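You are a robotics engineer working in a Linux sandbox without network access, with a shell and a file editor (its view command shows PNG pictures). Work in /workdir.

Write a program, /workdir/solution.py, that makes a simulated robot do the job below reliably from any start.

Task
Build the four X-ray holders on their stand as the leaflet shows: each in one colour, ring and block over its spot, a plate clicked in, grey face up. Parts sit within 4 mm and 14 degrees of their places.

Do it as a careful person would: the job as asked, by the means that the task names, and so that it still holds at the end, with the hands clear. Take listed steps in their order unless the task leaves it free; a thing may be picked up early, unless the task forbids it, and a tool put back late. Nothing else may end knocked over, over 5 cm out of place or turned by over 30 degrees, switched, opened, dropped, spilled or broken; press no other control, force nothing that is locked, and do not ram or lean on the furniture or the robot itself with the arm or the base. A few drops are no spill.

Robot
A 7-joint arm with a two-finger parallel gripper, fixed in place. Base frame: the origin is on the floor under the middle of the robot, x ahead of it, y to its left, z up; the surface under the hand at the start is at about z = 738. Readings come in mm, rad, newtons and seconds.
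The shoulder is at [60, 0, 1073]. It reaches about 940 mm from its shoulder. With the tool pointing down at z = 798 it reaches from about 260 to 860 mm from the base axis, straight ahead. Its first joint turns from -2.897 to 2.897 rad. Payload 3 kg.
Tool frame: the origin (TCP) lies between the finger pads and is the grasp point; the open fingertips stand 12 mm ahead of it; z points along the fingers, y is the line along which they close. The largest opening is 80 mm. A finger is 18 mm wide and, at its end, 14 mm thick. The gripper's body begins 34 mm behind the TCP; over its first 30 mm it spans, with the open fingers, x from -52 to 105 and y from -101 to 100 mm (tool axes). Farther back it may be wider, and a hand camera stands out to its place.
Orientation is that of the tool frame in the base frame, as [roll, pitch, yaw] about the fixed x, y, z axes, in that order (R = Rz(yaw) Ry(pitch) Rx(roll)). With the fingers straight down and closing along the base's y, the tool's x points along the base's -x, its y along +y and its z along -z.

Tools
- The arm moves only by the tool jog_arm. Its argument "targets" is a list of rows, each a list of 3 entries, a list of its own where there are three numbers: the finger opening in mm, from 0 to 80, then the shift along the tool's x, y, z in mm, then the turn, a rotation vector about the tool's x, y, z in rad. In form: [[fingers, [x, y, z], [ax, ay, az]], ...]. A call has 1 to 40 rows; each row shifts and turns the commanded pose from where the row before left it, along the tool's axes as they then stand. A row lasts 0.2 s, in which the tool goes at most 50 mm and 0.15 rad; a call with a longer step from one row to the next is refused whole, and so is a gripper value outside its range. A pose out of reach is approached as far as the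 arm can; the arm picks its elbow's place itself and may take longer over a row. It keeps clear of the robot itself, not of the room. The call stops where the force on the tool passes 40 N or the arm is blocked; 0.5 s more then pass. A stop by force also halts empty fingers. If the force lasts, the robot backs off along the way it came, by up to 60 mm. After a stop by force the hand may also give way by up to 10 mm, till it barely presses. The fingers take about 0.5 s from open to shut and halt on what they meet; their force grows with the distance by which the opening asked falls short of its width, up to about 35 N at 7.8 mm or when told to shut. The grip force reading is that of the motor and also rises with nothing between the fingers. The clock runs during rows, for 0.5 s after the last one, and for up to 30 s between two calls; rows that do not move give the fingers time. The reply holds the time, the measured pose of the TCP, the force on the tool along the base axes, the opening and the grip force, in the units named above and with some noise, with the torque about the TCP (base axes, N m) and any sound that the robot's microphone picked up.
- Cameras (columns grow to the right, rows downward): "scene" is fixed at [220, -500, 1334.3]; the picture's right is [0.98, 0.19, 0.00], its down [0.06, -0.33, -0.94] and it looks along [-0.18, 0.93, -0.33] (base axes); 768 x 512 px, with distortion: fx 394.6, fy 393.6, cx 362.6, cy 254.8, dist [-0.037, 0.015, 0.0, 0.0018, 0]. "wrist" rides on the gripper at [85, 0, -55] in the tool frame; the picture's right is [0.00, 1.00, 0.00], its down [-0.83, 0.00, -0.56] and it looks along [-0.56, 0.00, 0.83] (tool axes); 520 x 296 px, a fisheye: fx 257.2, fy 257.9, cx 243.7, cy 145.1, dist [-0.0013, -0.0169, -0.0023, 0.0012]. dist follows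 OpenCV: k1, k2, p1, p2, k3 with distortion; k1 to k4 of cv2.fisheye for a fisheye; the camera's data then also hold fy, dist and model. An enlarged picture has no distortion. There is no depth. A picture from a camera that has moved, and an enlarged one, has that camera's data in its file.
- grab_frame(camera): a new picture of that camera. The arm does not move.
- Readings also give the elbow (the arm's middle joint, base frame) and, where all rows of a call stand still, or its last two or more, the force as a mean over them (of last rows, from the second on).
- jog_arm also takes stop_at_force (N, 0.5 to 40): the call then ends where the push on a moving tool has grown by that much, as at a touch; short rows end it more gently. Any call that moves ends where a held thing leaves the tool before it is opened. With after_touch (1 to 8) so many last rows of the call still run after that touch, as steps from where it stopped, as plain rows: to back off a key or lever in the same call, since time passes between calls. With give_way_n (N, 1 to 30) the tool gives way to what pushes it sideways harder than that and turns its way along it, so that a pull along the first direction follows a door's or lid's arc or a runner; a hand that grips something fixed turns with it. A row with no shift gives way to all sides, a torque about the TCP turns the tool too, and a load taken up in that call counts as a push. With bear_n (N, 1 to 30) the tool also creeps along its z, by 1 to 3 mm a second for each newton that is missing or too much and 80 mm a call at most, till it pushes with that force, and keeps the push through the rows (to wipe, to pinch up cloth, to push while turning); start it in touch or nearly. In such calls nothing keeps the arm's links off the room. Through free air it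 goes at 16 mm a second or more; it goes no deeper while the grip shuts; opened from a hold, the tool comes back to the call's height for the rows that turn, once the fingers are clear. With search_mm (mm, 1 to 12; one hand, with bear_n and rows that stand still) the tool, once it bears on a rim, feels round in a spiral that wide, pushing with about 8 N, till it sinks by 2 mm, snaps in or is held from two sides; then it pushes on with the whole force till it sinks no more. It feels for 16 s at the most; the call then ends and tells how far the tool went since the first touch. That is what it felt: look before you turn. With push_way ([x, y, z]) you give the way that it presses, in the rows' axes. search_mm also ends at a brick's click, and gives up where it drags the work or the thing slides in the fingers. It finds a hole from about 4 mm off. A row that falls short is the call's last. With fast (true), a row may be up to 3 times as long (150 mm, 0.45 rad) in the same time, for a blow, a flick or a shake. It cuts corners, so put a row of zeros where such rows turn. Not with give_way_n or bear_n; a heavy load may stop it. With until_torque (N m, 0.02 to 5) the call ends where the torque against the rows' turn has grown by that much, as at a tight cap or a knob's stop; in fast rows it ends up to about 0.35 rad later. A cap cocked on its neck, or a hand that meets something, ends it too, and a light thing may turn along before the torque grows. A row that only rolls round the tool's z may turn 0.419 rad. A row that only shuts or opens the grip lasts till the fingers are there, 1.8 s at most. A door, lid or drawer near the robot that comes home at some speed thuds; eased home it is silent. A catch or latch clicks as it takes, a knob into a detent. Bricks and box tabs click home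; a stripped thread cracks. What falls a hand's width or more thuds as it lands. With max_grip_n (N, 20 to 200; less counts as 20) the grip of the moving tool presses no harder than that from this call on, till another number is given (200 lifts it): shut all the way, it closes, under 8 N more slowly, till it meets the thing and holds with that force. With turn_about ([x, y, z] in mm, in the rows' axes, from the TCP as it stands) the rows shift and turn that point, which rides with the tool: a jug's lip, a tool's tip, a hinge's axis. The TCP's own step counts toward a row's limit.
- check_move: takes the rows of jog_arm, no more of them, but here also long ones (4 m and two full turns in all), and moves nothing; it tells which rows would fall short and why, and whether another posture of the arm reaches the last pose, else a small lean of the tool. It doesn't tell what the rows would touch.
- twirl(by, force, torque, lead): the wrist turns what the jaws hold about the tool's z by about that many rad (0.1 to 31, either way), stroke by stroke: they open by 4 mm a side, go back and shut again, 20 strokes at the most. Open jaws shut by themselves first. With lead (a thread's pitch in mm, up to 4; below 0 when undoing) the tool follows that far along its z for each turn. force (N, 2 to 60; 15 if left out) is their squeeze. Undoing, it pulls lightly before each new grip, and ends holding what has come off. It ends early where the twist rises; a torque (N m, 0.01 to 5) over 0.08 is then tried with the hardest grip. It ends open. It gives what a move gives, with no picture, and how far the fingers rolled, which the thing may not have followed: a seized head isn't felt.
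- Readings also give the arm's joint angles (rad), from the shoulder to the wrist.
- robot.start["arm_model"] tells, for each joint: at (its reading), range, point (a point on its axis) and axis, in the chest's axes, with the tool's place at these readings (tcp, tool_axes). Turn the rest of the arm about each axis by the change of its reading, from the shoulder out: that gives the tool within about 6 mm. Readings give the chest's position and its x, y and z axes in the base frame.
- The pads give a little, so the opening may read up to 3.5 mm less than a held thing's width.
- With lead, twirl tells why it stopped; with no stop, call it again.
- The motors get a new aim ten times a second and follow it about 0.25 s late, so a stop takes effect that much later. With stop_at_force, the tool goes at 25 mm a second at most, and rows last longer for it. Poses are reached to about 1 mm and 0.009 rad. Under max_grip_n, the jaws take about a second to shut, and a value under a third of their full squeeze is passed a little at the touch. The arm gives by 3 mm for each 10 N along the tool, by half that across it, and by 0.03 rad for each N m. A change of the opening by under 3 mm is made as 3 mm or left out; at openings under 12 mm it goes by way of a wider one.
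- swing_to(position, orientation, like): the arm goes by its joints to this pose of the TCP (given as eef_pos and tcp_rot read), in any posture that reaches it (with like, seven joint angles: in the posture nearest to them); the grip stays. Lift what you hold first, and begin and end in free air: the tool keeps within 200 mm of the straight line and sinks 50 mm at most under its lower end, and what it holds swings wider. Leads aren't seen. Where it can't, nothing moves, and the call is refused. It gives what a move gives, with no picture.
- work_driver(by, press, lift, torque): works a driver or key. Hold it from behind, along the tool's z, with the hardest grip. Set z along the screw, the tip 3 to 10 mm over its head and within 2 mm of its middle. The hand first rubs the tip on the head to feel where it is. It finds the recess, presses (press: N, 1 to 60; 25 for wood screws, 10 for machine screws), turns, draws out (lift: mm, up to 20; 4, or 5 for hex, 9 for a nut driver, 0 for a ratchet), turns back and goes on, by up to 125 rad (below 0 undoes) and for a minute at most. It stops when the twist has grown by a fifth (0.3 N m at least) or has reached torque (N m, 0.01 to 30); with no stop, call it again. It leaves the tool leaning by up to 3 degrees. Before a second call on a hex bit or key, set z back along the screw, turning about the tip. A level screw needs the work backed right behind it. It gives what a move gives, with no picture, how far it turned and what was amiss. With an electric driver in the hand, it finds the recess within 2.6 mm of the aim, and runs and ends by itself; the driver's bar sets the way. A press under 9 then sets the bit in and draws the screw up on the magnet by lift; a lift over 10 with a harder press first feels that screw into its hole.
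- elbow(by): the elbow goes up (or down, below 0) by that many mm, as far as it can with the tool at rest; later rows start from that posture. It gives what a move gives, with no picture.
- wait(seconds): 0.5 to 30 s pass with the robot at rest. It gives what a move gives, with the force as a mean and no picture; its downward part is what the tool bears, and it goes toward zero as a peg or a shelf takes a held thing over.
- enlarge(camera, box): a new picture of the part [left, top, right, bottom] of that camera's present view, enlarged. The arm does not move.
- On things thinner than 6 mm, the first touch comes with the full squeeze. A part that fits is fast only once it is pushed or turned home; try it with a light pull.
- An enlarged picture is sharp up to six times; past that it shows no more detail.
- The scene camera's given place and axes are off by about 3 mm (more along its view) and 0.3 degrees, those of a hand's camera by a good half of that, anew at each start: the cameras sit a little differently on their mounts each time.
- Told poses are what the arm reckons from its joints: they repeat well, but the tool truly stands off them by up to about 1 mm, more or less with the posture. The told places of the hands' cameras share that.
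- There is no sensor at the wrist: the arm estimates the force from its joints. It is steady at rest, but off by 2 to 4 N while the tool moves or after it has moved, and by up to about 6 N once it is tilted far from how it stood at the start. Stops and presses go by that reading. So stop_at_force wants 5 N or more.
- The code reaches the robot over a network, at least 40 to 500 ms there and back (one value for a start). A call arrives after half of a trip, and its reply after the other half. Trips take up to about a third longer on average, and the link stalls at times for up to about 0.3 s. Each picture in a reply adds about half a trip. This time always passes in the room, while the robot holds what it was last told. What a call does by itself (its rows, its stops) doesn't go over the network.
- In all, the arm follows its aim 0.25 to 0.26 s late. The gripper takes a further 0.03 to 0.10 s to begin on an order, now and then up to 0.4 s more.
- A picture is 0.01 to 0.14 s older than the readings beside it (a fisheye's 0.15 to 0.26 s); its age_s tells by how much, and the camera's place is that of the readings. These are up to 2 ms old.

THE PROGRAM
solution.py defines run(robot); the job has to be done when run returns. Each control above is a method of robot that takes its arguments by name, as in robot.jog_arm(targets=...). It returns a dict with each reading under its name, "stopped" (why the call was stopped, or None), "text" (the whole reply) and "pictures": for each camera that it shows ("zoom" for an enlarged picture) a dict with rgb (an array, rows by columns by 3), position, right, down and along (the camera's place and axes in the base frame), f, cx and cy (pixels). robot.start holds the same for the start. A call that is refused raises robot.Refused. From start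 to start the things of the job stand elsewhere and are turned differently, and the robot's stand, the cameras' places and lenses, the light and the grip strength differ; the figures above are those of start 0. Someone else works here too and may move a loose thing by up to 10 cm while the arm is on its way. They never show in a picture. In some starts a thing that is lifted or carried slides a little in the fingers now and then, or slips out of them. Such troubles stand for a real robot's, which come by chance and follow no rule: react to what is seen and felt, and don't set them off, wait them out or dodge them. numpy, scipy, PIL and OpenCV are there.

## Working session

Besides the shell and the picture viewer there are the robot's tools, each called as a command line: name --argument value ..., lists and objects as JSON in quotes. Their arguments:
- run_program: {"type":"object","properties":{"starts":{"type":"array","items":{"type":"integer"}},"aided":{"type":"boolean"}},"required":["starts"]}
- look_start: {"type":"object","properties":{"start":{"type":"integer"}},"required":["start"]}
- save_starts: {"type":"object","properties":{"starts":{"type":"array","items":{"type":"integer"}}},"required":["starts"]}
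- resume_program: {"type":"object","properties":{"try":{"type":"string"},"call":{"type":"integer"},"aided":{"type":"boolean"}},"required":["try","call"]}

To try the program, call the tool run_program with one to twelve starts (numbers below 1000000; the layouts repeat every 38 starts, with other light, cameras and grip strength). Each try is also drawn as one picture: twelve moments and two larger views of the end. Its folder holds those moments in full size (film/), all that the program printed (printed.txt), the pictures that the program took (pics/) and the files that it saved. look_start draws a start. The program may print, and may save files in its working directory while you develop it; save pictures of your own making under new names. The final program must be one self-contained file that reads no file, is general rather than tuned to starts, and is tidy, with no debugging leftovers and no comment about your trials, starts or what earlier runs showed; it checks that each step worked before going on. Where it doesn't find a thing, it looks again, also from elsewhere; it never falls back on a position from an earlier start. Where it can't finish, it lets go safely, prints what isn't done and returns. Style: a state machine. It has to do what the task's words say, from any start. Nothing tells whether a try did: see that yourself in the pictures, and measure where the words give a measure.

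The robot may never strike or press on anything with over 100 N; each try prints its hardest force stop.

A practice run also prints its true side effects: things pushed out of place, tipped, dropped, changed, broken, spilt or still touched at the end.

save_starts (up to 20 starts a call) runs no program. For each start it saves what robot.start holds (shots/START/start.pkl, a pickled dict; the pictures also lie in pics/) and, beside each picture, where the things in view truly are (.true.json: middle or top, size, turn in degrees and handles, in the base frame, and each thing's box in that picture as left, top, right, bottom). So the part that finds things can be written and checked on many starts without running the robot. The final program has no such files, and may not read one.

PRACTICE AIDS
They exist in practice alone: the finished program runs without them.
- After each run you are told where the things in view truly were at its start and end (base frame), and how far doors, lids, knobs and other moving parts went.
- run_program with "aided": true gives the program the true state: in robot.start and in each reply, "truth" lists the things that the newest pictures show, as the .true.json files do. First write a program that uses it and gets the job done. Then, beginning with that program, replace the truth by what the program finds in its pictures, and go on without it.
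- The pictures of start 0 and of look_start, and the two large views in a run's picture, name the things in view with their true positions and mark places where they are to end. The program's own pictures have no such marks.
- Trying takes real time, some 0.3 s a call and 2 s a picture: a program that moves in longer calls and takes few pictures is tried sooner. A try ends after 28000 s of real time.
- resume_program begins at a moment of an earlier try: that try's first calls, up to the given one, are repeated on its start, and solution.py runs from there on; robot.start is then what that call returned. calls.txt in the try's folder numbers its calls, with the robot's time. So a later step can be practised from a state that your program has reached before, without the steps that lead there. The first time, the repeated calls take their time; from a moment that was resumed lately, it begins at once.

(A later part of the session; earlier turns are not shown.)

```bash
cd /workdir && cat src/30_vision.py src/32_fit.py
```

```text
# ---------------------------------------------------------------- pictures

HUES = {"teal": (180, 26), "orange": (26, 26), "purple": (272, 28), "green": (128, 27)}
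MOUNT = np.array([[0, -0.8268, -0.5625, 84.2], [1, 0, 0, 0], [0, -0.5625, 0.8268, -55], [0, 0, 0, 1]])
CAMERA_SLOPE = angle(MOUNT[:3, 2], Z)


def sample(image, uv):
    """The image at pixel places of any shape; 0 outside it."""
    flat = np.asarray(uv, np.float32).reshape(-1, 2)
    grid = np.vstack([flat, np.zeros((1000 - len(flat) % 1000, 2), np.float32)]).reshape(-1, 1000, 2)
    values = cv2.remap(image, grid, None, cv2.INTER_LINEAR).reshape(-1, *image.shape[2:])
    return values[:len(flat)].reshape(*np.shape(uv)[:-1], *image.shape[2:])


class Lens:
    """Maps between the hand camera's own axes and its pixels."""

    def __init__(self, data):
        self.focal = np.array([data["f"], data.get("fy", data["f"])], float)
        self.centre = np.array([data["cx"], data["cy"]], float)
        self.size = np.array(data["rgb"].shape[1::-1])
        self.bend = np.r_[np.array(data["dist"])[::-1], 1] if data.get("model") == "fisheye" else None

    def pixels(self, points):
        xy, depth = points[..., :2], points[..., 2:]
        if self.bend is None:
            return xy / np.maximum(depth, 1e-3) * self.focal + self.centre
        off = norm(xy, axis=-1, keepdims=True) + 1e-9
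        ray = np.arctan2(off, depth)
        return xy / off * ray * np.polyval(self.bend, np.minimum(ray, 1.5) ** 2) * self.focal + self.centre

    def rays(self, uv):
        xy = (np.asarray(uv, float) - self.centre) / self.focal
        if self.bend is not None:
            ray = bent = norm(xy, axis=-1, keepdims=True) + 1e-9
            for _ in range(5):
                ray = bent / np.polyval(self.bend, ray ** 2)
            xy = xy / bent * np.tan(np.minimum(ray, 1.5))
        return unit(np.concatenate([xy, np.ones_like(xy[..., :1])], -1))

    def shows(self, uv, border=0):
        return ((uv >= border) & (uv <= self.size - 1 - border)).all(-1)


class Picture:
    """A picture of the hand camera, with the pose of the tool when it was taken."""

    def __init__(self, data, frame, mount, white):
        self.lens = Lens(data)
        told = shift(*data["position"])
        told[:3, :3] = Rotation.from_matrix(np.c_[data["right"], data["down"], data["along"]]).as_matrix()
        self.tool = frame @ told @ inv(MOUNT)
        self.set_mount(mount)
        self.rgb = cv2.GaussianBlur(data["rgb"].astype(np.float32), (0, 0), 0.8) / np.float32(white)
        self.hand, self.hiders = [], []
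        self.maps = {}

    def set_mount(self, mount):
        self.pose = self.tool @ mount
        self.eye = self.pose[:3, 3]

    def pixels(self, points):
        return self.lens.pixels((np.asarray(points, float) - self.eye) @ self.pose[:3, :3])

    def rays(self, uv):
        return self.lens.rays(uv) @ self.pose[:3, :3].T

    def at_height(self, uv, z):
        rays = self.rays(uv)
        return self.eye + rays * (z - self.eye[2]) / np.minimum(rays[..., 2:], -1e-3)

    def likeness(self, colour):
        """For each pixel, how much it looks like that colour, from 0 to 1."""
        if colour not in self.maps:
            hue, saturation, value = cv2.split(cv2.cvtColor(self.rgb, cv2.COLOR_RGB2HSV))
            strength = saturation * value / (value + 15)
            if colour in HUES:
                middle, width = HUES[colour]
                off = np.abs((hue - middle + 180) % 360 - 180)
                like = np.clip((width - off) / 10 + 0.5, 0, 1) * np.clip((strength - 0.15) / 0.16, 0, 1)
            else:
                like = np.clip((0.36 - strength) / 0.12, 0, 1)
            self.maps[colour] = like
        return self.maps[colour]


class Edges:
    """Where the outline of a body at a guessed pose really lies in a picture.

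    Of "lit metal" only the upper side shows, and its width is known less well.
    """

    def __init__(self, picture, shape, colour, pose, reach, hiders):
        self.picture, self.colour = picture, colour
        eye, leeway = (place(pose, shape.middle) + 15 * Z, 1.7) if colour == "lit metal" else (picture.eye, 1)
        points, out = shape.outline(place(inv(pose), eye))
        world, beside = place(pose, points), place(pose, points + 0.5 * out)
        seen = picture.lens.shows(picture.pixels(world), 4)
        seen &= ~hidden(hiders, picture.eye, np.vstack([world, beside])).reshape(2, -1).any(0)
        self.points, world, beside = points[seen], world[seen], beside[seen]
        uv = picture.pixels(world)
        along = picture.pixels(world + np.cross(unit(world - eye), beside - world)) - uv
        across = picture.pixels(beside) - uv
        self.normals = unit(along[:, ::-1] * [1, -1])
        self.normals *= np.sign((self.normals * across).sum(1, keepdims=True))
        self.scale = 2 * leeway * np.median(norm(across, axis=1)) if len(uv) else 1.0
        self.uv, self.found = self.search(uv, colour, int(np.clip(reach * self.scale, 3, 60)))

    def search(self, uv, colour, reach):
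        steps = np.arange(-reach - 3, reach + 4)
        lines = uv[:, None] + steps[:, None] * self.normals[:, None]
        side = (self.normals[:, ::-1] * [1, -1])[:, None]
        rgb = sum(sample(self.picture.rgb, lines + k * side) for k in (-1.5, 0, 1.5)) / 3
        like = sample(self.picture.likeness(colour), lines)
        slope = norm(rgb[:, 2:] - rgb[:, :-2], axis=2)
        before, here, after = slope[:, 1:-3], slope[:, 2:-2], slope[:, 3:-1]
        inner, outer, light = like[:, :-6], like[:, 6:], rgb.mean(2) + 10
        if colour in HUES:
            score = np.clip(inner - 0.7 * outer, 0, 1) * here / (here + 6)
        elif colour == "light":
            score = inner * np.clip(1.6 - 2 * light[:, 6:] / light[:, :-6], 0, 1) * here / (here + 10)
        elif colour == "dark":
            score = inner * np.clip(7.7 - 8 * light[:, :-6] / light[:, 6:], 0, 1) * here / (here + 4)
        else:
            score = (here - 3) / (here + 8)
        inside = self.picture.lens.shows(lines)
        score = score * (here >= before) * (here > after) * inside[:, :-6] * inside[:, 6:]
        best = (score / (1 + 2 * (steps[3:-3] / reach) ** 2)).argmax(1)
        a, b, c, score = (v[np.arange(len(uv)), best] for v in (before, here, after, score))
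        offset = best - reach + np.clip(0.5 * (a - c) / (a - 2 * b + c - 1e-6), -0.5, 0.5)
        return uv + offset[:, None] * self.normals, np.where(score > 0.16, score, 0)

    def errors(self, pose, camera_step=None):
        """The distances in mm from the outline at that pose to the edges."""
        camera = self.picture.pose if camera_step is None else self.picture.pose @ camera_step
        uv = self.picture.lens.pixels(place(inv(camera) @ pose, self.points))
        return ((uv - self.uv) * self.normals).sum(1) / self.scale


def solve(errors, weights, spread, offset, width):
    """A robust least-squares step. The unknowns stand at offset from a guess that is good to spread."""
    size = np.minimum(spread, 1) * 1e-3
    base = errors(0 * size)
    slopes = np.stack([(errors(step) - base) / step.sum() for step in np.diag(size)], 1)
    step = 0 * size
    for _ in range(5):
        w = weights / (1 + ((base + slopes @ step) / width) ** 2) ** 2 / (0.3 + width) ** 2
        step = -np.linalg.solve(slopes.T * w @ slopes + np.diag(spread ** -2.0),
                                slopes.T * w @ base + offset * spread ** -2.0)
    return step


Fit = namedtuple("Fit", "pose share length")
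NO_FIT = Fit(None, 0, np.inf)
WIDE, NARROW = (7, 5, 3.5, 2.5, 1.5, 1, 0.7), (2.5, 1.5, 1, 0.7, 0.5)
POSSIBLE, LIKELY, SURE = 0.5, 0.62, 0.85


def merit(found):
    """The length of outline that was matched, less what was not."""
    return found.length * (2.5 * found.share - 1.5)


def trace(pictures, looks, pose, reach):
    return [Edges(picture, shape, colour, pose, reach,
                  picture.hiders + [(other, pose) for other, _ in looks if other is not shape])
            for picture in pictures for shape, colour in looks]


def trust(edges):
    return np.concatenate([0.2 * e.found * min(1, e.scale / 3) ** 2 for e in edges])


def judge(edges, pose):
    """How much of the outline in view lies on an edge, with each colour counting alike."""
    good = {}
    for e in edges:
        good.setdefault(e.colour, []).extend((e.found > 0) & (np.abs(e.errors(pose)) < 0.4 + 0.7 / e.scale))
    return Fit(pose, np.mean([sum(on) / max(len(on), 20) for on in good.values()]), sum(map(len, good.values())))


def fit(pictures, looks, pose, spread, reaches=WIDE, frame=None):
    """Fits a body's outline to the pictures. Its pose may be off by spread along and about frame's axes."""
    frame = pose @ shift(*looks[0][0].middle) if frame is None else frame
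    within, offset = inv(frame) @ pose, np.zeros(6)

    def errors(step):
        moved = frame @ nudge(offset + step) @ within
        return np.concatenate([e.errors(moved) for e in edges])

    for reach in reaches:
        edges = trace(pictures, looks, pose, reach)
        offset += solve(errors, trust(edges), np.array(spread, float), offset, reach / 2)
        pose = frame @ nudge(offset) @ within
    return judge(edges, pose)


def fit_mount(pictures, looks, pose):
    """Fits the level stand and the camera's true place on the hand to pictures from all sides."""
    spread, offset = np.array([20, 20, 20, 0.001, 0.001, 0.1, 2, 2, 2.5, 0.004, 0.004, 0.004]), np.zeros(12)

    def errors(step):
        stand, camera = pose @ nudge((offset + step)[:6]), inv(nudge(offset[6:])) @ nudge((offset + step)[6:])
        return np.concatenate([e.errors(stand, camera) for e in edges])

    for reach in WIDE:
        edges = trace(pictures, looks, pose @ nudge(offset[:6]), reach)
        offset += solve(errors, trust(edges), spread, offset, reach / 2)
        for picture in pictures:
            picture.set_mount(MOUNT @ nudge(offset[6:]))
    return judge(edges, pose @ nudge(offset[:6])), MOUNT @ nudge(offset[6:])


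# ---------------------------------------------------------------- searching the pictures

def plane_grid(frame, half, cell):
    """A square grid of points in the frame's x-y plane."""
    x, y = np.meshgrid(*[np.arange(-round(half / cell), round(half / cell) + 1) * cell] * 2)
    return place(frame, np.stack([x, y, 0 * x], -1))


def guess_stand(picture, height):
    """The stand's pose and its colours from left to right, by the row of four spots."""
    cell = 4.0
    grid = plane_grid(shift(*picture.at_height(picture.lens.centre, height)), 500, cell)
    off = norm(plane_grid(np.eye(4), 36, cell), axis=-1)
    spot, round_it = off < SPOT_RADIUS - 3, (off > SPOT_RADIUS + 4) & (off < 37)
    kernel = np.float32(spot / spot.sum() - round_it / round_it.sum())
    maps = {c: cv2.filter2D(sample(picture.likeness(c), picture.pixels(grid)), -1, kernel) for c in HUES}
    peaks = []
    for score in maps.values():
        rows, columns = np.nonzero((score > 0.3) & (score >= cv2.dilate(score, np.ones((9, 9)))))
        peaks += list(grid[rows, columns])
    best, guess = 1.6, None
    for (a, b), (i, j) in itertools.product(itertools.permutations(peaks, 2), itertools.combinations(SOCKETS_X, 2)):
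        if abs(norm(b - a) / (j - i) - 1) > 0.15 or np.cross(b - a, a)[2] < 0:
            continue
        spots = np.array([a + (b - a) * (x - i) / (j - i) for x in SOCKETS_X])
        scores = {c: sample(score, (spots - grid[0, 0])[:, :2] / cell) for c, score in maps.items()}
        for colours in itertools.permutations(HUES):
            total = sum(scores[c][k] for k, c in enumerate(colours))
            if total > best:
                middle = picture.eye + (spots.mean(0) - picture.eye) * (j - i) / norm(b - a)
                pose = shift(*middle) @ tip_onto(X, unit(b - a)) @ shift(0, -SPOT_Y, -STAND_Z)
                best, guess = total, (pose, colours)
    return guess


def cover(picture, bodies):
    """The pixels that the bodies take up."""
    mask = np.zeros(picture.rgb.shape[:2], np.uint8)
    for shape, pose in bodies:
        for piece in shape.pieces:
            uv = picture.pixels(place(pose, piece))
            if np.abs(uv).max() < 1e4:
                cv2.fillConvexPoly(mask, cv2.convexHull(uv.round().astype(np.int32)), 1)
    return cv2.dilate(mask, np.ones((5, 5), np.uint8)) > 0


def on_bench(points):
    """Whether points lie over the open part of the bench."""
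    x, y, z = np.moveaxis(points, -1, 0)
    behind = ((np.abs(x - 22) < 215) & (y > 75 + 0.5 * z)) | ((x < -250) & (y > 80))
    return (np.abs(x) < WALL_X) & (y > -345) & (y < 340) & ~behind


def blobs(picture, others, colour, areas):
    """The middles of the patches of a colour that no known body explains, at the height that the other pictures tell."""
    mask, *masks = (np.uint8((p.likeness(colour) > 0.5) & ~cover(p, p.hiders)) for p in [picture] + others)
    count, labels = cv2.connectedComponents(cv2.dilate(mask, np.ones((5, 5), np.uint8)))
    sizes, heights = np.bincount(labels[mask > 0], minlength=count), np.arange(BENCH_Z, 180, 2)
    for label in np.argsort(-sizes)[:8]:
        if sizes[label] <= 20:
            return
        pixels = np.argwhere((labels == label) & (mask > 0))[:, ::-1]
        uv = pixels.mean(0)
        lying = ground(picture.at_height(uv, 7)) + 7
        layers = picture.at_height(pixels[::1 + len(pixels) // 200], heights[:, None, None])
        scores = sum((sample(m, p.pixels(layers)).mean(1) for p, m in zip(others, masks)), -np.abs(heights - lying) / 2000)
        raised = [heights[scores.argmax()]] if scores.max() > 0.3 and heights[scores.argmax()] > lying + 4 else []
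        for height in raised + [lying]:
            point, rays = picture.at_height(uv, height), picture.rays([uv, uv + [1, 0], uv + [0, 1]])
            area = sizes[label] * norm(np.cross(*(rays[1:] - rays[0]))) * norm(point - picture.eye) ** 2
            if on_bench(point) and areas[0] < area < areas[1]:
                yield point


def guess_by_shape(picture, part, point):
    """The poses near a point in which a ring or block best fills the patch of its colour."""
    cell, kind = 2.0, part.kind
    facing = shift(*point) @ tip_onto(Z, unit(point - picture.eye))
    half = round((kind.solid.radius + 4) / cell)
    grid = plane_grid(facing, half * cell + 40, cell)
    worth = np.where(cover(picture, picture.hiders), 0, 2 * picture.likeness(part.colour) - 1).astype(np.float32)
    seen = sample(worth, picture.pixels(grid))
    downs = [(down, 1.1) for down in kind.rests + [-Z]] + [(down, 1.0) for down in sphere(70)]
    guesses = []
    for down, favour in downs:
        lying = tip_onto(down, -Z) @ shift(*-kind.solid.middle)
        for yaw in rad(np.arange(0, 360, 15)):
            pose = turn(Z * yaw) @ lying
            columns, rows = ((place(pose, kind.fine) @ facing[:3, :2]) / cell + half).round().astype(int).T
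            shadow = np.zeros((2 * half + 1,) * 2, np.float32)
            shadow[rows, columns] = 1
            shadow *= cv2.blur(shadow, (3, 3)) ** 3
            _, score, _, (column, row) = cv2.minMaxLoc(cv2.matchTemplate(seen, shadow, cv2.TM_CCORR))
            guesses.append((score * favour, shift(*grid[row + half, column + half]) @ pose))
    guesses.sort(key=lambda guess: -guess[0])
    chosen = []
    for score, pose in guesses[:80]:
        if score > max(25, 0.7 * guesses[0][0]) and all(apart(pose, other)[1] > 24 for other in chosen):
            chosen.append(pose)
    return chosen[:8]


def guess_lying_arm(pictures, collar):
    """The poses of an arm with its collar at that point, by the straight edges of its shaft."""
    slopes, yaws = (a.ravel() for a in np.meshgrid(rad(np.arange(3, 80, 7)), rad(np.arange(0, 360, 1.5))))
    ways = np.c_[np.cos(yaws) * np.cos(slopes), np.sin(yaws) * np.cos(slopes), np.sin(slopes)]
    shafts = collar + ways[:, None] * np.r_[-45:-9:3, 12:46:3][:, None]
    scores = -0.01 * slopes - (shafts[:, 0, 2] < ground(shafts[:, 0]) - 4)
    for picture in pictures:
        across = unit(np.cross(ways, collar - picture.eye))[:, None]
        left, a, b, right = (np.log(sample(picture.rgb, picture.pixels(shafts + k * across)).mean(-1) + 10)
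                             for k in (-4, -1, 1, 4))
        contrast = np.maximum(*(np.minimum(np.abs(inner - left), np.abs(inner - right)) for inner in (a, b)))
        scores = scores + np.minimum(contrast, 0.15).mean(1)
    chosen = []
    for way in ways[np.argsort(-scores)[:150]]:
        if all(8 < angle(way, other) < 172 for other in chosen):
            chosen.append(way)
    return [square_up(shift(*collar) @ tip_onto(Z, way) @ shift(*-COLLAR)) for way in chosen[:6]]


def square_up(pose):
    """An arm's pose rolled so that its sides are upright, as the fingers will take them."""
    pose = pose.copy()
    pose[:3, 0] = unit(np.cross(Z, pose[:3, 2]))
    pose[:3, 1] = np.cross(pose[:3, 2], pose[:3, 0])
    return pose


def guess_plates(picture, known):
    """Yields the possible poses for each four-cornered patch that may be a plate's light face or dark back."""
    light, patches = picture.rgb.mean(2), []
    for level, side in itertools.product(np.geomspace(10, 220, 36), (1, -1)):
        mask = np.uint8((side * (light - level) > 0) & ~known)
        for contour in cv2.findContours(mask, cv2.RETR_LIST, cv2.CHAIN_APPROX_NONE)[0]:
            if -1e5 < cv2.contourArea(contour, oriented=True) < -120:
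                patches.append(square_patch(picture.rays(contour[:, 0])) + (side,))
    taken = []
    for misfit, facing, stretch, side in sorted(patches, key=lambda patch: patch[0] - 0.05 * patch[3]):
        if misfit > 0.12 or any(angle(facing[:3, 2], other) < 2.5 for other in taken):
            continue
        poses = []
        for axes, lean in itertools.product((stretch, stretch[:, ::-1] * [1, -1]), (1, -1)):
            axes = axes / ((11.9, 16.9) if side > 0 else (16.3, 21.3))
            _, (scale, least), (_, slant) = np.linalg.svd(axes)
            x, y = np.vstack([axes / scale, lean * np.sqrt(1 - (least / scale) ** 2) * slant]).T * [[1], [-side]]
            pose = shift(z=1 / scale)
            pose[:3, :3] = np.c_[x, y, np.cross(x, y)]
            pose = shift(*picture.eye) @ facing @ pose
            if on_bench(pose[:3, 3]) and -60 < pose[2, 3] < 190:
                level = about(pose[:3, 3], tip_onto(pose[:3, 2], side * Z)) @ pose
                poses += [pose, grounded(picture, PLATE, pose), grounded(picture, PLATE, level)]
        if poses:
            taken.append(facing[:3, 2])
            yield poses


def square_patch(rays):
    """For the rays to a patch's outline: how unlike a slanted square it is, axes that face it, and its half sides."""
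    facing = tip_onto(Z, unit(rays.mean(0)))
    flat = rays @ facing[:3, :2] / (rays @ facing[:3, 2:3])
    moments = cv2.moments(np.float32(1000 * flat))
    area, x, y, xx, xy, yy = (moments[name] for name in ("m00", "m10", "m01", "mu20", "mu11", "mu02"))
    middle, stretch = np.array([x, y]) / area / 1000, np.linalg.cholesky(np.array([[xx, xy], [xy, yy]]) * 3 / area) / 1000
    square = (flat - middle) @ inv(stretch).T
    askew = turn(Z * np.angle(-np.mean((square @ [1, 1j]) ** 4)) / 4)[:2, :2]
    misfit = np.abs(np.abs(square @ askew).max(1) - 1).mean() * 2
    return misfit, facing @ tip_onto(Z, unit(np.r_[middle, 1])), stretch @ askew


def grounded(picture, kind, pose):
    """The pose, slid along the line of sight till the part touches the ground."""
    sight = unit(place(pose, kind.solid.middle) - picture.eye)
    for _ in range(2):
        points = place(pose, kind.solid.corners)
        pose = shift(*sight * (points[:, 2] - ground(points)).min() / max(-sight[2], 0.2)) @ pose
    return pose


def ranged(pictures, eye, part, pose):
    """The pose, slid along the line of sight from the eye to where the pictures show the part's colour."""
    shape, colour = part.looks(pose)[0]
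    if colour not in HUES:
        return pose
    steps = np.outer(np.arange(-180, 31, 3), unit(place(pose, shape.middle) - eye))
    points = place(pose, shape.points[::3]) + steps[:, None]
    scores = sum(sample(picture.likeness(colour), picture.pixels(points)).mean(1) for picture in pictures)
    return shift(*steps[(scores - norm(steps, axis=1) / 1000).argmax()]) @ pose


def guesses(picture, others, part):
    """Yields a list of likely poses for each place where the picture seems to show a loose part."""
    kind = part.kind
    if kind is ARM:
        for point in blobs(picture, others, part.colour, (50, 330)):
            yield guess_lying_arm([picture] + others, point)
    elif kind is PLATE:
        yield from guess_plates(picture, cover(picture, [body for body in picture.hiders if body[0] is kind.solid]))
    else:
        for point in blobs(picture, others, part.colour, (250, 6000)):
            poses = guess_by_shape(picture, part, point)
            yield poses if point[2] > ground(point) + 30 else [grounded(picture, kind, pose) for pose in poses]


def fit_loose(pictures, part, pose):
    twins = [pose @ twin for twin in part.kind.fallen.twins if part.kind.has_fallen(pose)]
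    return max((fit(pictures, part.looks(pose), start, part.kind.slack) for start in [pose] + twins), key=merit)


def fit_seated(pictures, part):
    seat = part.seat()
    return fit(pictures, part.looks(seat), seat, part.kind.play, (3.5,) + NARROW, seat)


def fit_again(pictures, part, pose):
    """Refines a pose that has been measured before."""
    return fit(pictures, part.looks(pose), pose, (0.6, 0.6, 0.3, 0.008, 0.008, 0.008), NARROW,
               shift(*place(pose, part.kind.looks[0][0].middle)))


def finds(pictures, part):
    """Yields fits of a loose part to all the pictures: at its usual places, then where one of them seems to show it."""
    solid = part.kind.solid
    taken = [pose for shape, pose in pictures[0].hiders if shape is solid]
    for pose in part.kind.stores + ([part.seat()] if part.base.done else []):
        in_view = any(picture.lens.shows(picture.pixels(place(pose, solid.middle)), 30) for picture in pictures)
        if in_view and all(apart(pose, other, solid.middle)[0] > 25 for other in taken):
            yield fit_loose(pictures, part, pose)
    for picture in pictures:
        others = [other for other in pictures if other is not picture]
        for poses in guesses(picture, others, part):
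            fits = sorted((fit_loose([picture], part, pose) for pose in poses), key=merit, reverse=True)
            for k, seen in enumerate(fits):
                if seen.share > POSSIBLE and all(sum(apart(seen.pose, other.pose)) > 12 for other in fits[:k]):
                    yield fit_loose(pictures, part, ranged(others, picture.eye, part, seen.pose))


def best_of(fits, enough):
    """The best of the fits, of which no more are made once one matches well enough."""
    best = NO_FIT
    for found in fits:
        best = max(best, found, key=merit)
        if best.share > enough:
            break
    return best
```

```bash
cd /workdir && cat src/40_arm.py src/50_plan.py
```

```text
# ---------------------------------------------------------------- the robot

LINKS = np.array([[60, 0, 1073], [0, 0, 0], [0, 0, 316], [82.5, 0, 0], [-82.5, 0, 384], [0, 0, 0], [-88, 0, 207.0]])
JOINTS_LOW = np.array([-2.7, -1.6, -1.2, 0.72, -2.0, -0.42, -3.52])
JOINTS_HIGH = np.array([2.7, 1.6, 1.2, 2.9, 2.0, 3.0, 1.95])
SURFACE_Z = 738.0
POINTING_DOWN = turn(Y * np.pi)


class Setback(Exception):
    """A step did not go as planned."""


def forward(joints):
    """For rows of joint angles: the tool's poses, and the joints' places and axes (base frame)."""
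    count = len(joints)
    poses, places, axes = np.tile(np.eye(4), (count, 1, 1)), [], []
    for k, link in enumerate(LINKS):
        i, j, axis = (2, 0, 1) if k % 2 else (0, 1, 2)
        step = np.tile(shift(*link), (count, 1, 1))
        step[:, i, i] = step[:, j, j] = np.cos(joints[:, k])
        step[:, j, i], step[:, i, j] = np.sin(joints[:, k]), -np.sin(joints[:, k])
        poses = poses @ step
        places.append(poses[:, :3, 3])
        axes.append(poses[:, :3, axis])
    return poses, np.stack(places, 1), np.stack(axes, 1)


def postures(goals):
    """Joint angles with a raised elbow for tool poses (base frame), and which of them are in easy reach."""
    wrist = goals[:, :3, 3] - 207 * goals[:, :3, 2] - LINKS[0]
    heading = np.arctan2(wrist[:, 1], wrist[:, 0])
    yaw = np.arctan2(-goals[:, 0, 1] - goals[:, 1, 0], goals[:, 1, 1] - goals[:, 0, 0])
    joints = np.tile([0, 0.5, 0, 1.7, 0, 0.95, 0], (len(goals), 1))
    joints[:, 0], joints[:, 6] = heading, (heading - yaw + 1.25 * np.pi) % (2 * np.pi) - 1.25 * np.pi
    for pull in [0.4] * 22 + [0] * 4:
        poses, places, axes = forward(joints)
        turns = Rotation.from_matrix(goals[:, :3, :3] @ poses[:, :3, :3].swapaxes(1, 2)).as_rotvec()
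        error = np.c_[(goals - poses)[:, :3, 3] / 400, turns]
        slopes = np.concatenate([np.cross(axes, places[:, -1:] - places) / 400, axes], 2)
        beyond = joints - np.clip(joints, JOINTS_LOW + 0.15, JOINTS_HIGH - 0.15)
        wish = -pull * (joints * [0, 0, 1, 0, 0.5, 0, 0] + 3 * beyond)
        rest = error - np.einsum("nj,njk->nk", wish, slopes)
        step = wish + (slopes @ np.linalg.solve(slopes.swapaxes(1, 2) @ slopes + 1e-3 * np.eye(6), rest[..., None]))[..., 0]
        joints = joints + step * np.minimum(1, 0.4 / (np.abs(step).max(1, keepdims=True) + 1e-9))
    return joints, (np.abs(error).max(1) < 1e-3) & ((joints > JOINTS_LOW) & (joints < JOINTS_HIGH)).all(1)


class Hand:
    """The robot's hand and its camera, moved by poses in the working frame."""

    def __init__(self, robot):
        self.robot = robot
        self.frame, self.mount, self.white = np.eye(4), MOUNT, np.ones(3)
        self.lens = None
        self.clicked = False
        self.read(robot.start)
        self.aim, self.opening, self.steady = self.pose, min(self.width, 80.0), True

    def work_in(self, frame):
        change = inv(frame) @ self.frame
        self.frame, self.pose, self.aim = frame, change @ self.pose, change @ self.aim

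    def read(self, reply):
        pose = shift(*reply["eef_pos"])
        pose[:3, :3] = Rotation.from_euler("xyz", reply["tcp_rot"]).as_matrix()
        self.pose = inv(self.frame) @ pose
        self.joints = np.array(reply["joint angles"], float)
        self.width = reply["width"]
        self.push = reply.get("mean force", reply["force"])[2]
        self.clicked |= any(sound in str(reply.get("heard")) for sound in ("snap", "click"))

    def call(self, control, **arguments):
        """Runs a control that moves; tells whether it ran to its end."""
        try:
            reply = getattr(self.robot, control)(**arguments)
        except self.robot.Refused as refusal:
            raise Setback(f"{control} was refused: {refusal}") from None
        self.read(reply)
        return not reply["stopped"] and "out of reach" not in reply["text"]

    def move(self, goal, speed=200, rest=0, **options):
        """Goes straight to a pose at about that speed in mm/s; tells whether it got there unstopped."""
        length, degrees = apart(self.aim, goal)
        count = int(max(1, np.ceil(length / (0.2 * speed)), np.ceil(degrees / 7)))
        way = [between(self.aim, goal, k / count) for k in range(count + 1)] + [goal] * rest
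        steps = [twist(inv(a) @ b).round(6).tolist() for a, b in zip(way, way[1:])]
        rows = [[float(self.opening), step[:3], step[3:]] for step in steps]
        arrived = all(self.call("jog_arm", targets=rows[k:k + 40], **options) for k in range(0, len(rows), 40))
        self.aim, self.steady = goal if arrived else self.pose, arrived and rest >= 2
        return arrived

    def go(self, goal, speed=200, rest=0, **options):
        """A move through free air."""
        if not self.move(goal, speed, rest, **options):
            raise Setback("the arm stopped on its way")
        length, degrees = apart(self.pose, goal)
        if length > 2 or degrees > 1:
            self.aim = self.pose

    def creep(self, goal, point):
        """Sinks to a pose in steps; each takes out the sideways error that is left at a point in tool axes."""
        for left in (4.5, 3, 1.5, 0):
            error = place(goal, point) - place(self.pose, point)
            self.go(shift(*error * [0.8, 0.8, 1] + left * Z) @ self.aim, 50, rest=1)

    def approach(self, goal):
        """Goes gently to a pose at which the fingertips may just touch the ground, and eases off if they do."""
        near = between(goal, self.aim, min(1, 5 / max(apart(goal, self.aim)[0], 1)))
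        if not (self.move(near, 25, stop_at_force=8) and self.move(goal, 8, rest=1, stop_at_force=8)):
            if apart(self.pose, goal)[0] > 2.5:
                raise Setback("the fingers met something")
            self.move(shift(z=0.3) @ self.pose)

    def sink(self, depth, force, speed):
        """Goes straight down by that depth, or till the push has grown by that force."""
        return self.move(shift(z=-depth) @ self.aim, speed, rest=1, stop_at_force=force)

    def bear_down(self, force, is_home):
        """Pushes down step by step till is_home() or till the push reaches that force, then eases off."""
        for _ in range(24):
            if is_home() or self.push > force or not self.move(shift(z=-2.5) @ self.aim, rest=1):
                break
        home = is_home()
        self.move(shift(z=self.pose[2, 3] - self.aim[2, 3]) @ self.aim, 50)
        return home

    def swing(self, goal, joints, halvings=3):
        """Goes to a pose by turning all joints evenly; a way that is refused is tried in two halves."""
        base = self.frame @ goal
        try:
            arrived = self.call("swing_to", position=base[:3, 3].tolist(), like=joints.tolist(),
                                orientation=Rotation.from_matrix(base[:3, :3]).as_euler("xyz").tolist())
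        except Setback:
            if not halvings:
                raise
            halfway = (self.joints + joints) / 2
            self.swing(inv(self.frame) @ forward(halfway[None])[0][0], halfway, halvings - 1)
            return self.swing(goal, joints, halvings - 1)
        self.aim, self.steady = goal if arrived else self.pose, False
        if not arrived:
            raise Setback("the arm stopped on its way")

    def grip(self, opening, **options):
        self.opening = opening
        self.move(self.aim, rest=2, **options)

    def reaches(self, poses):
        return postures(self.frame @ np.reshape(poses, (-1, 4, 4)))

    def shoulder(self):
        return place(inv(self.frame), LINKS[0])

    def outward(self, point):
        """The level direction from the robot's shoulder to a point."""
        return unit((point - self.shoulder()) * [1, 1, 0])

    def bodies(self, tool):
        """The fingers and the palm as they stand now."""
        fingers = [(FINGER, tool @ turn(Z * a) @ shift(y=self.width / 2 - 0.7)) for a in (0, np.pi)]
        return fingers + [(PALM, tool)]

    def photo(self, points=None):
        """A picture of the whole view, or an enlarged one of the part that holds the points."""
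        if not self.steady:
            self.steady = self.call("wait", seconds=0.5)
        if points is None:
            data = self.robot.grab_frame(camera="wrist")["pictures"]["wrist"]
            self.lens = Lens(data)
            rgb = data["rgb"].reshape(-1, 3).astype(float)
            rgb = rgb[(rgb.min(1) > 40) & (rgb.max(1) < 250)]
            self.white = np.median(rgb / rgb.mean(1, keepdims=True), axis=0) if len(rgb) else self.white
        else:
            uv = np.clip(self.lens.pixels(place(inv(self.pose @ self.mount), points)), 0, self.lens.size)
            half = np.minimum(max(np.ptp(uv, axis=0).max() / 2, 42), self.lens.size / 2)
            middle = np.clip((uv.min(0) + uv.max(0)) / 2, half, self.lens.size - half)
            window = np.r_[middle - half, middle + half].astype(int).tolist()
            data = self.robot.enlarge(camera="wrist", box=window)["pictures"]["zoom"]
        picture = Picture(data, inv(self.frame), self.mount, self.white)
        picture.hand = picture.hiders = self.bodies(picture.tool)
        return picture


# ---------------------------------------------------------------- planning the moves

FINGER_SKIN, PALM_SKIN = np.vstack([FINGER.corners, skin(FINGER.pieces, 6)]), np.vstack([PALM.corners, skin(PALM.pieces, 16)])
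NO_LOAD = np.zeros((0, 3))
STANDOFF, TOP_HEIGHT = 45.0, 390
JOINT_LEVERS = (700, 600, 600, 400, 250, 250, 120)
Pick = namedtuple("Pick", "cost grasp pose opening way_in way_out")
Tumble = namedtuple("Tumble", "cost down landing drop")


def up(pose, height):
    return shift(z=height) @ pose


def tilt(tool):
    return angle(tool[..., :3, 2], -Z)


def finger_points(opening):
    points = FINGER_SKIN + Y * opening / 2
    return np.vstack([points, points * [1, -1, 1]])


class Room:
    """The free space among the fixed things and the parts. A part that is missing may be on its seat."""

    def __init__(self, hand, parts):
        self.hand = hand
        known = [(part.kind, part.pose) for part in parts if part.pose is not None]
        feared = [(part.kind, up(part.seat(), height)) for part in parts if part.pose is None and part.base.done
                  for height in (0, part.kind.lead)]
        points = np.vstack([FIXED_POINTS] + [place(pose, kind.coarse) for kind, pose in known + feared])
        self.points = points[points[:, 2] > ground(points) + 0.7]
        self.bodies = [(FIXTURES, np.eye(4))] + [(kind.solid, pose) for kind, pose in known]
        self.tree = cKDTree(self.points)
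        self.roofs = cKDTree(np.vstack([NO_LOAD] + [place(part.pose, part.kind.coarse) for part in parts
                                                    if part.done and part.kind in (RING, BLOCK)]))

    def around(self, points):
        """The points' distance from the nearest thing."""
        return self.tree.query(points, distance_upper_bound=90)[0].min(initial=90)

    def admits(self, kind, pose, depth):
        """Whether a part at that pose would reach no deeper than that into the ground or another thing."""
        points = place(pose, kind.coarse)
        return (points[:, 2] > ground(points, -depth) - depth).all() and all(
            shape.distance(place(inv(at), points)).min() > -depth for shape, at in self.bodies)

    def settled(self, kind, pose):
        """A measured pose kept out of the ground, and set exactly on it if the part lies free there."""
        points, down = place(pose, kind.coarse), -pose[2, :3]
        rest, floor = kind.landings[(kind.landings @ down).argmax()], ground(points)
        free = self.around(points) > 3 and np.ptp(floor) == 0 and (points[:, 2] - floor).min() < 3 and angle(down, rest) < 8
        if free:
            pose = pose @ about(kind.looks[0][0].middle, tip_onto(rest, down))
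            points = place(pose, kind.coarse)
        depth = (ground(points, -3) - points[:, 2]).max()
        return up(pose, depth if free else max(depth, 0))

    def for_hand(self, tool, opening, load=NO_LOAD):
        """The clearance of the hand and its load. Fingertips may brush the ground; the palm keeps off."""
        near = place(inv(tool), self.points)
        near = near[((near > [-80, -130, -300]) & (near < [140, 130, 40])).all(1)]
        fingers, palm, load = (place(tool, points) for points in (finger_points(opening), PALM_SKIN, load))
        return min(finger_room(near[np.abs(near[:, 0]) < 40], opening), PALM.distance(near).min(initial=99) - 3,
                   (fingers[:, 2] - ground(fingers, 1)).min() + 1.8, (palm[:, 2] - ground(palm, 8)).min() - 3,
                   WALL_X - np.abs(palm[:, 0]).max(), self.around(load), (load[:, 2] - ground(load)).min(initial=99))

    def open_above(self, tool, opening, margin):
        """Whether the hand can come straight down to a pose with that clearance."""
        return all(self.for_hand(up(tool, height), opening) > margin for height in range(0, 141, 20))

    def open_between(self, first, last, load):
        """Whether the hand keeps clear while the joints turn evenly from one posture to another."""
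        shares = np.linspace(0, 1, 2 + int(norm((last - first) * JOINT_LEVERS) / 12))
        way = inv(self.hand.frame) @ forward(first + np.outer(shares, last - first))[0]
        return all(self.for_hand(pose, self.hand.width, load) > 15 for pose in way)

    def travel(self, goal, opening, load=NO_LOAD):
        """Takes the hand up, across and down to a pose, by the lowest way that is clear."""
        hand = self.hand
        for height in range(0, TOP_HEIGHT + 1, 30):
            start, end = (up(pose, max(0, height - pose[2, 3])) for pose in (hand.aim, goal))
            first, last = hand.reaches([start, end])[0]
            if start[2, 3] > hand.aim[2, 3]:
                if height < TOP_HEIGHT and not self.open_between(first, last, load):
                    continue
                hand.go(start)
            if self.open_between(hand.joints, last, load):
                break
        hand.swing(end, last)
        hand.opening = opening
        hand.go(goal, rest=3)

    def viewpoint(self, point, heading, slope, distance, hiders):
        """The clear tool pose that best sees the point from about that heading and slope off the vertical (degrees)."""
        options = sorted(itertools.product(range(-120, 121, 20), (0, -12, 12, -24, 24), (0, 50, 100, 180)),
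                         key=lambda option: abs(option[0]) + abs(option[1]) + option[2] / 3)
        poses = []
        for swerve, dip, farther in options:
            pose = turn(Z * rad(heading + swerve)) @ turn(Y * rad(CAMERA_SLOPE - slope - dip)) @ POINTING_DOWN
            poses.append(shift(*(point - place(pose @ MOUNT, Z * (distance + farther)))) @ pose)
        blind = None
        for pose, easy in zip(poses, self.hand.reaches(poses)[1]):
            if easy and self.open_above(pose, 80, 20):
                if not hidden(hiders, place(pose, MOUNT[:3, 3]), point[None]).any():
                    return pose
                blind = pose if blind is None else blind
        return self.hand.aim if blind is None else blind

    def picks(self, kind, lying, grasps, margin):
        """Yields the ways in which the hand can take a part that lies at that pose, the likeliest first."""
        options = [(grasp, lying @ symmetry) for symmetry in kind.symmetries for grasp in grasps]
        tools = np.array([pose @ grasp.tool for grasp, pose in options]).reshape(-1, 4, 4)
        upright = np.nonzero(tilt(tools) < 75)[0]
        if not len(upright):
            return
        joints, easy = self.hand.reaches(tools[upright])
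        easy &= self.hand.reaches(up(tools[upright] @ shift(z=-STANDOFF), 130))[1]
        costs = [options[k][0].cost + 0.1 * tilt(tools[k]) + abs(q[6] + 0.8) + 30 * max(0, 0.35 - q[5])
                 + 4 * (k >= len(grasps)) for k, q in zip(upright, joints)]
        for cost, k in sorted(zip(np.array(costs)[easy], upright[easy])):
            (grasp, pose), tool = options[k], tools[k]
            openings, shut = [], self.for_hand(tool, grasp.width + 2)
            for gap in (14, 9, 5):
                opening, room = min(grasp.width + gap, 80), shut
                for back in (0, 6, 14, 24, 35):
                    room = min(room, self.for_hand(tool @ shift(z=-back), opening)) if room > margin else room
                if room > margin:
                    openings.append((cost + 2 * max(0, 4 - room) + 0.6 * (14 - gap), opening))
            if openings:
                cost, opening = min(openings)
                ways = self.ways(tool, opening, place(pose, kind.coarse))
                if ways:
                    yield Pick(cost, grasp, pose, opening, *ways)

    def ways(self, tool, opening, load):
        """The shifts from a pose to where the hand comes from, and to where it can rise with its load; or None."""
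        def is_free(way):
            shifts = np.vstack([np.linspace(0.1 * way, way, 15), np.linspace(way, way + 150 * Z, 40)])
            return self.open_above(shift(*way) @ tool, opening, 4) and all(
                self.for_hand(shift(*s) @ tool, opening) > 0 for s in shifts[4:15:3]) and np.isinf(
                self.roofs.query(load + shifts[:, None], distance_upper_bound=1.2)[0]).all()

        for back in np.outer((-STANDOFF, -2 * STANDOFF), tool[:3, 2]):
            if is_free(back):
                return back, 35 * Z if is_free(35 * Z) else back
        return None

    def mounting(self, part, grasps):
        """Those of the grasps by which the hand can bring the part into its seat."""
        tools = part.seat() @ np.array([grasp.tool for grasp in grasps])
        low, high = up(tools, part.kind.release), up(tools, part.kind.lead + 22)
        easy = self.hand.reaches(low)[1] & self.hand.reaches(high)[1]
        return [grasp for grasp, tool, ok in zip(grasps, low, easy) if ok and self.open_above(tool, grasp.width + 10, 1)]

    def lay_down_pose(self, kind, grasp, finals):
        """A pose for the held part over a clear place of the mat, from which it can be taken better."""
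        tool, tumble = grasp.tool, best_tumble(kind, grasp)
        held = tip_onto(tumble.down, -Z) @ shift(*-kind.solid.middle)
        landed = tip_onto(held[:3, :3] @ tumble.landing, -Z) @ held
        held, landed = (up(pose, drop - place(pose, kind.solid.corners)[:, 2].min())
                        for pose, drop in ((held, tumble.drop), (landed, 0)))
        better = finals if is_easy(kind, tumble) else [other for other, after in tumbles(kind) if is_easy(kind, after)]
        spots = [np.array([x, y, 0.0]) for x in range(-290, 291, 20) for y in range(-230, 0, 20)]
        spots = sorted((spot for spot in spots if ground(spot, 45) == 0), key=lambda spot: (
            0.03 * norm(spot - self.hand.pose[:3, 3]) + 0.08 * norm(spot - self.hand.shoulder())
            - min(self.around([spot + 10 * Z]), kind.solid.radius + 20)))
        for spot in spots[:12] + spots[12:60:6]:
            places = [shift(*spot) @ turn(Z * yaw) for yaw in rad(np.arange(0, 360, 20))]
            places.sort(key=lambda at: angle((at @ landed)[:3, :3] @ kind.back, self.hand.outward(spot)))
            for at, easy in zip(places, self.hand.reaches(np.array(places) @ held @ tool)[1]):
                points = place(at @ held, kind.coarse)
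                if not easy or ground(points, -3).any() or ground(points, 10).any() or self.around(points) < 10:
                    continue
                if all(self.open_above(at @ held @ tool @ shift(z=-back), grasp.width + 10, 1.2)
                       for back in (0, 20, STANDOFF)) and any(self.picks(kind, at @ landed, better, 1.5)):
                    return at @ held
        return None

    def shove(self, kind, pose, shunned):
        """A level stroke of the shut fingers that pushes a part into the open and to none of the shunned places."""
        points, middle = place(pose, kind.coarse), place(pose, kind.weight_at)
        wishes = []
        for heading, length in itertools.product(rad(np.arange(0, 360, 15)), (12, 25, 45, 70)):
            way = turn(Z * heading)[:3, 0]
            passed = [points + way * s for s in np.linspace(5, length, length // 4)]
            end = middle + way * length
            if end[1] > min(-280, middle[1]) and all(norm((end - other)[:2]) > 8 for other in shunned) and all(
                    self.admits(kind, shift(*way * s) @ pose, 2) for s in range(5, length + 1, 4)):
                astray = norm(end[:2] - np.clip(end[:2], (-280, -230), (280, -180)))
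                wishes.append((0.5 * astray + 0.1 * length - min(self.around(passed[-1]), 22), heading, length))
        axes = [(lean / 5 + abs(np.sin(yaw)), turn(Z * yaw) @ turn(-Y * rad(lean)) @ POINTING_DOWN)
                for yaw in rad(np.arange(0, 360, 15)) for lean in (0, 25, 45, 60, 70)]
        for (_, heading, length), (_, tool) in sorted(itertools.product(sorted(wishes)[:30], axes), key=lambda s: s[0][0] + s[1][0]):
            way, tool = turn(Z * heading)[:3, 0], turn(Z * heading) @ tool
            tool = shift(*middle[:2]) @ tool @ shift(z=-8)
            tool = up(tool, -place(tool, finger_points(0))[:, 2].min())
            for height in np.arange(max(points[:, 2].min(), ground(middle)) + 0.8, points[:, 2].max() - 1.5, 3)[:6]:
                stroke = self.stroke(up(tool, height), way, length, points)
                if stroke:
                    return stroke
        return None

    def stroke(self, tool, way, length, points):
        """A clear stroke through a pose that moves the points by that length: where it comes from, begins and ends."""
        def at(distance):
            return shift(*way * distance) @ tool

        if self.for_hand(at(length - 40), 0) < -10:
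            return None
        touch = next((s for s in range(-80, 10, 2) if finger_room(place(inv(at(s)), points), 0) < 1), None)
        if touch is None or not all(self.for_hand(at(s), 0) > 1.5 for s in np.linspace(touch + length, touch - 5, 12)):
            return None
        first, last = at(touch - 5), at(touch + length)
        ways = [self.ways(end, 0, NO_LOAD) for end in (first, last)]
        if all(ways) and self.hand.reaches([first, last])[1].all() and all(
                finger_room(place(inv(first), points - s), 0) > 1 for s in np.linspace(0, 2 * ways[0][1], 12)):
            return ways[0][1], first, last, ways[1][1]
        return None


def best_tumble(kind, grasp):
    """How to let go of a part that is held like that, so that it settles as near to upright as it can."""
    level = np.nonzero(kind.downs @ grasp.tool[:3, 2] > 0.3)[0]
    downs, landings, finger = kind.downs[level], kind.landings[level], FINGER.corners + Y * (grasp.width / 2 + 5)
    body, fingers, palm = ((downs @ points.T).max(1) for points in (
        kind.solid.corners, place(grasp.tool, np.vstack([finger, finger * [1, -1, 1]])), place(grasp.tool, PALM.corners)))
    drops = np.maximum(0, np.maximum(fingers, palm + 6) - body)
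    left = np.min([3 * angle(landings, bottom) + 110 * k for k, bottom in enumerate(kind.bottoms)], 0)
    doubts = np.exp(-kind.margins[level] / (10 + np.minimum(drops, 10)))
    costs = (left + 0.7 * angle(downs, landings) + 400 * doubts + drops * (1.5 + drops / 20)
             + 100 * np.abs((downs - landings) @ grasp.tool[:3, 1]) + 0.3 * angle(downs, grasp.tool[:3, 2]))
    k = costs.argmin()
    return Tumble(costs[k], downs[k], landings[k], drops[k])


@functools.cache
def tumbles(kind):
    """All grasps of a kind as ways to lay it down, each with its best tumble."""
    pairs = [(grasp, best_tumble(kind, grasp)) for grasp in kind.grasps]
    return [(grasp._replace(cost=2 * grasp.cost + tumble.cost, final=False), tumble) for grasp, tumble in pairs]


def is_easy(kind, tumble):
    """Whether the part will then lie so that it can be taken and mounted."""
    return angle(tumble.landing, kind.bottoms[0]) < 25
```

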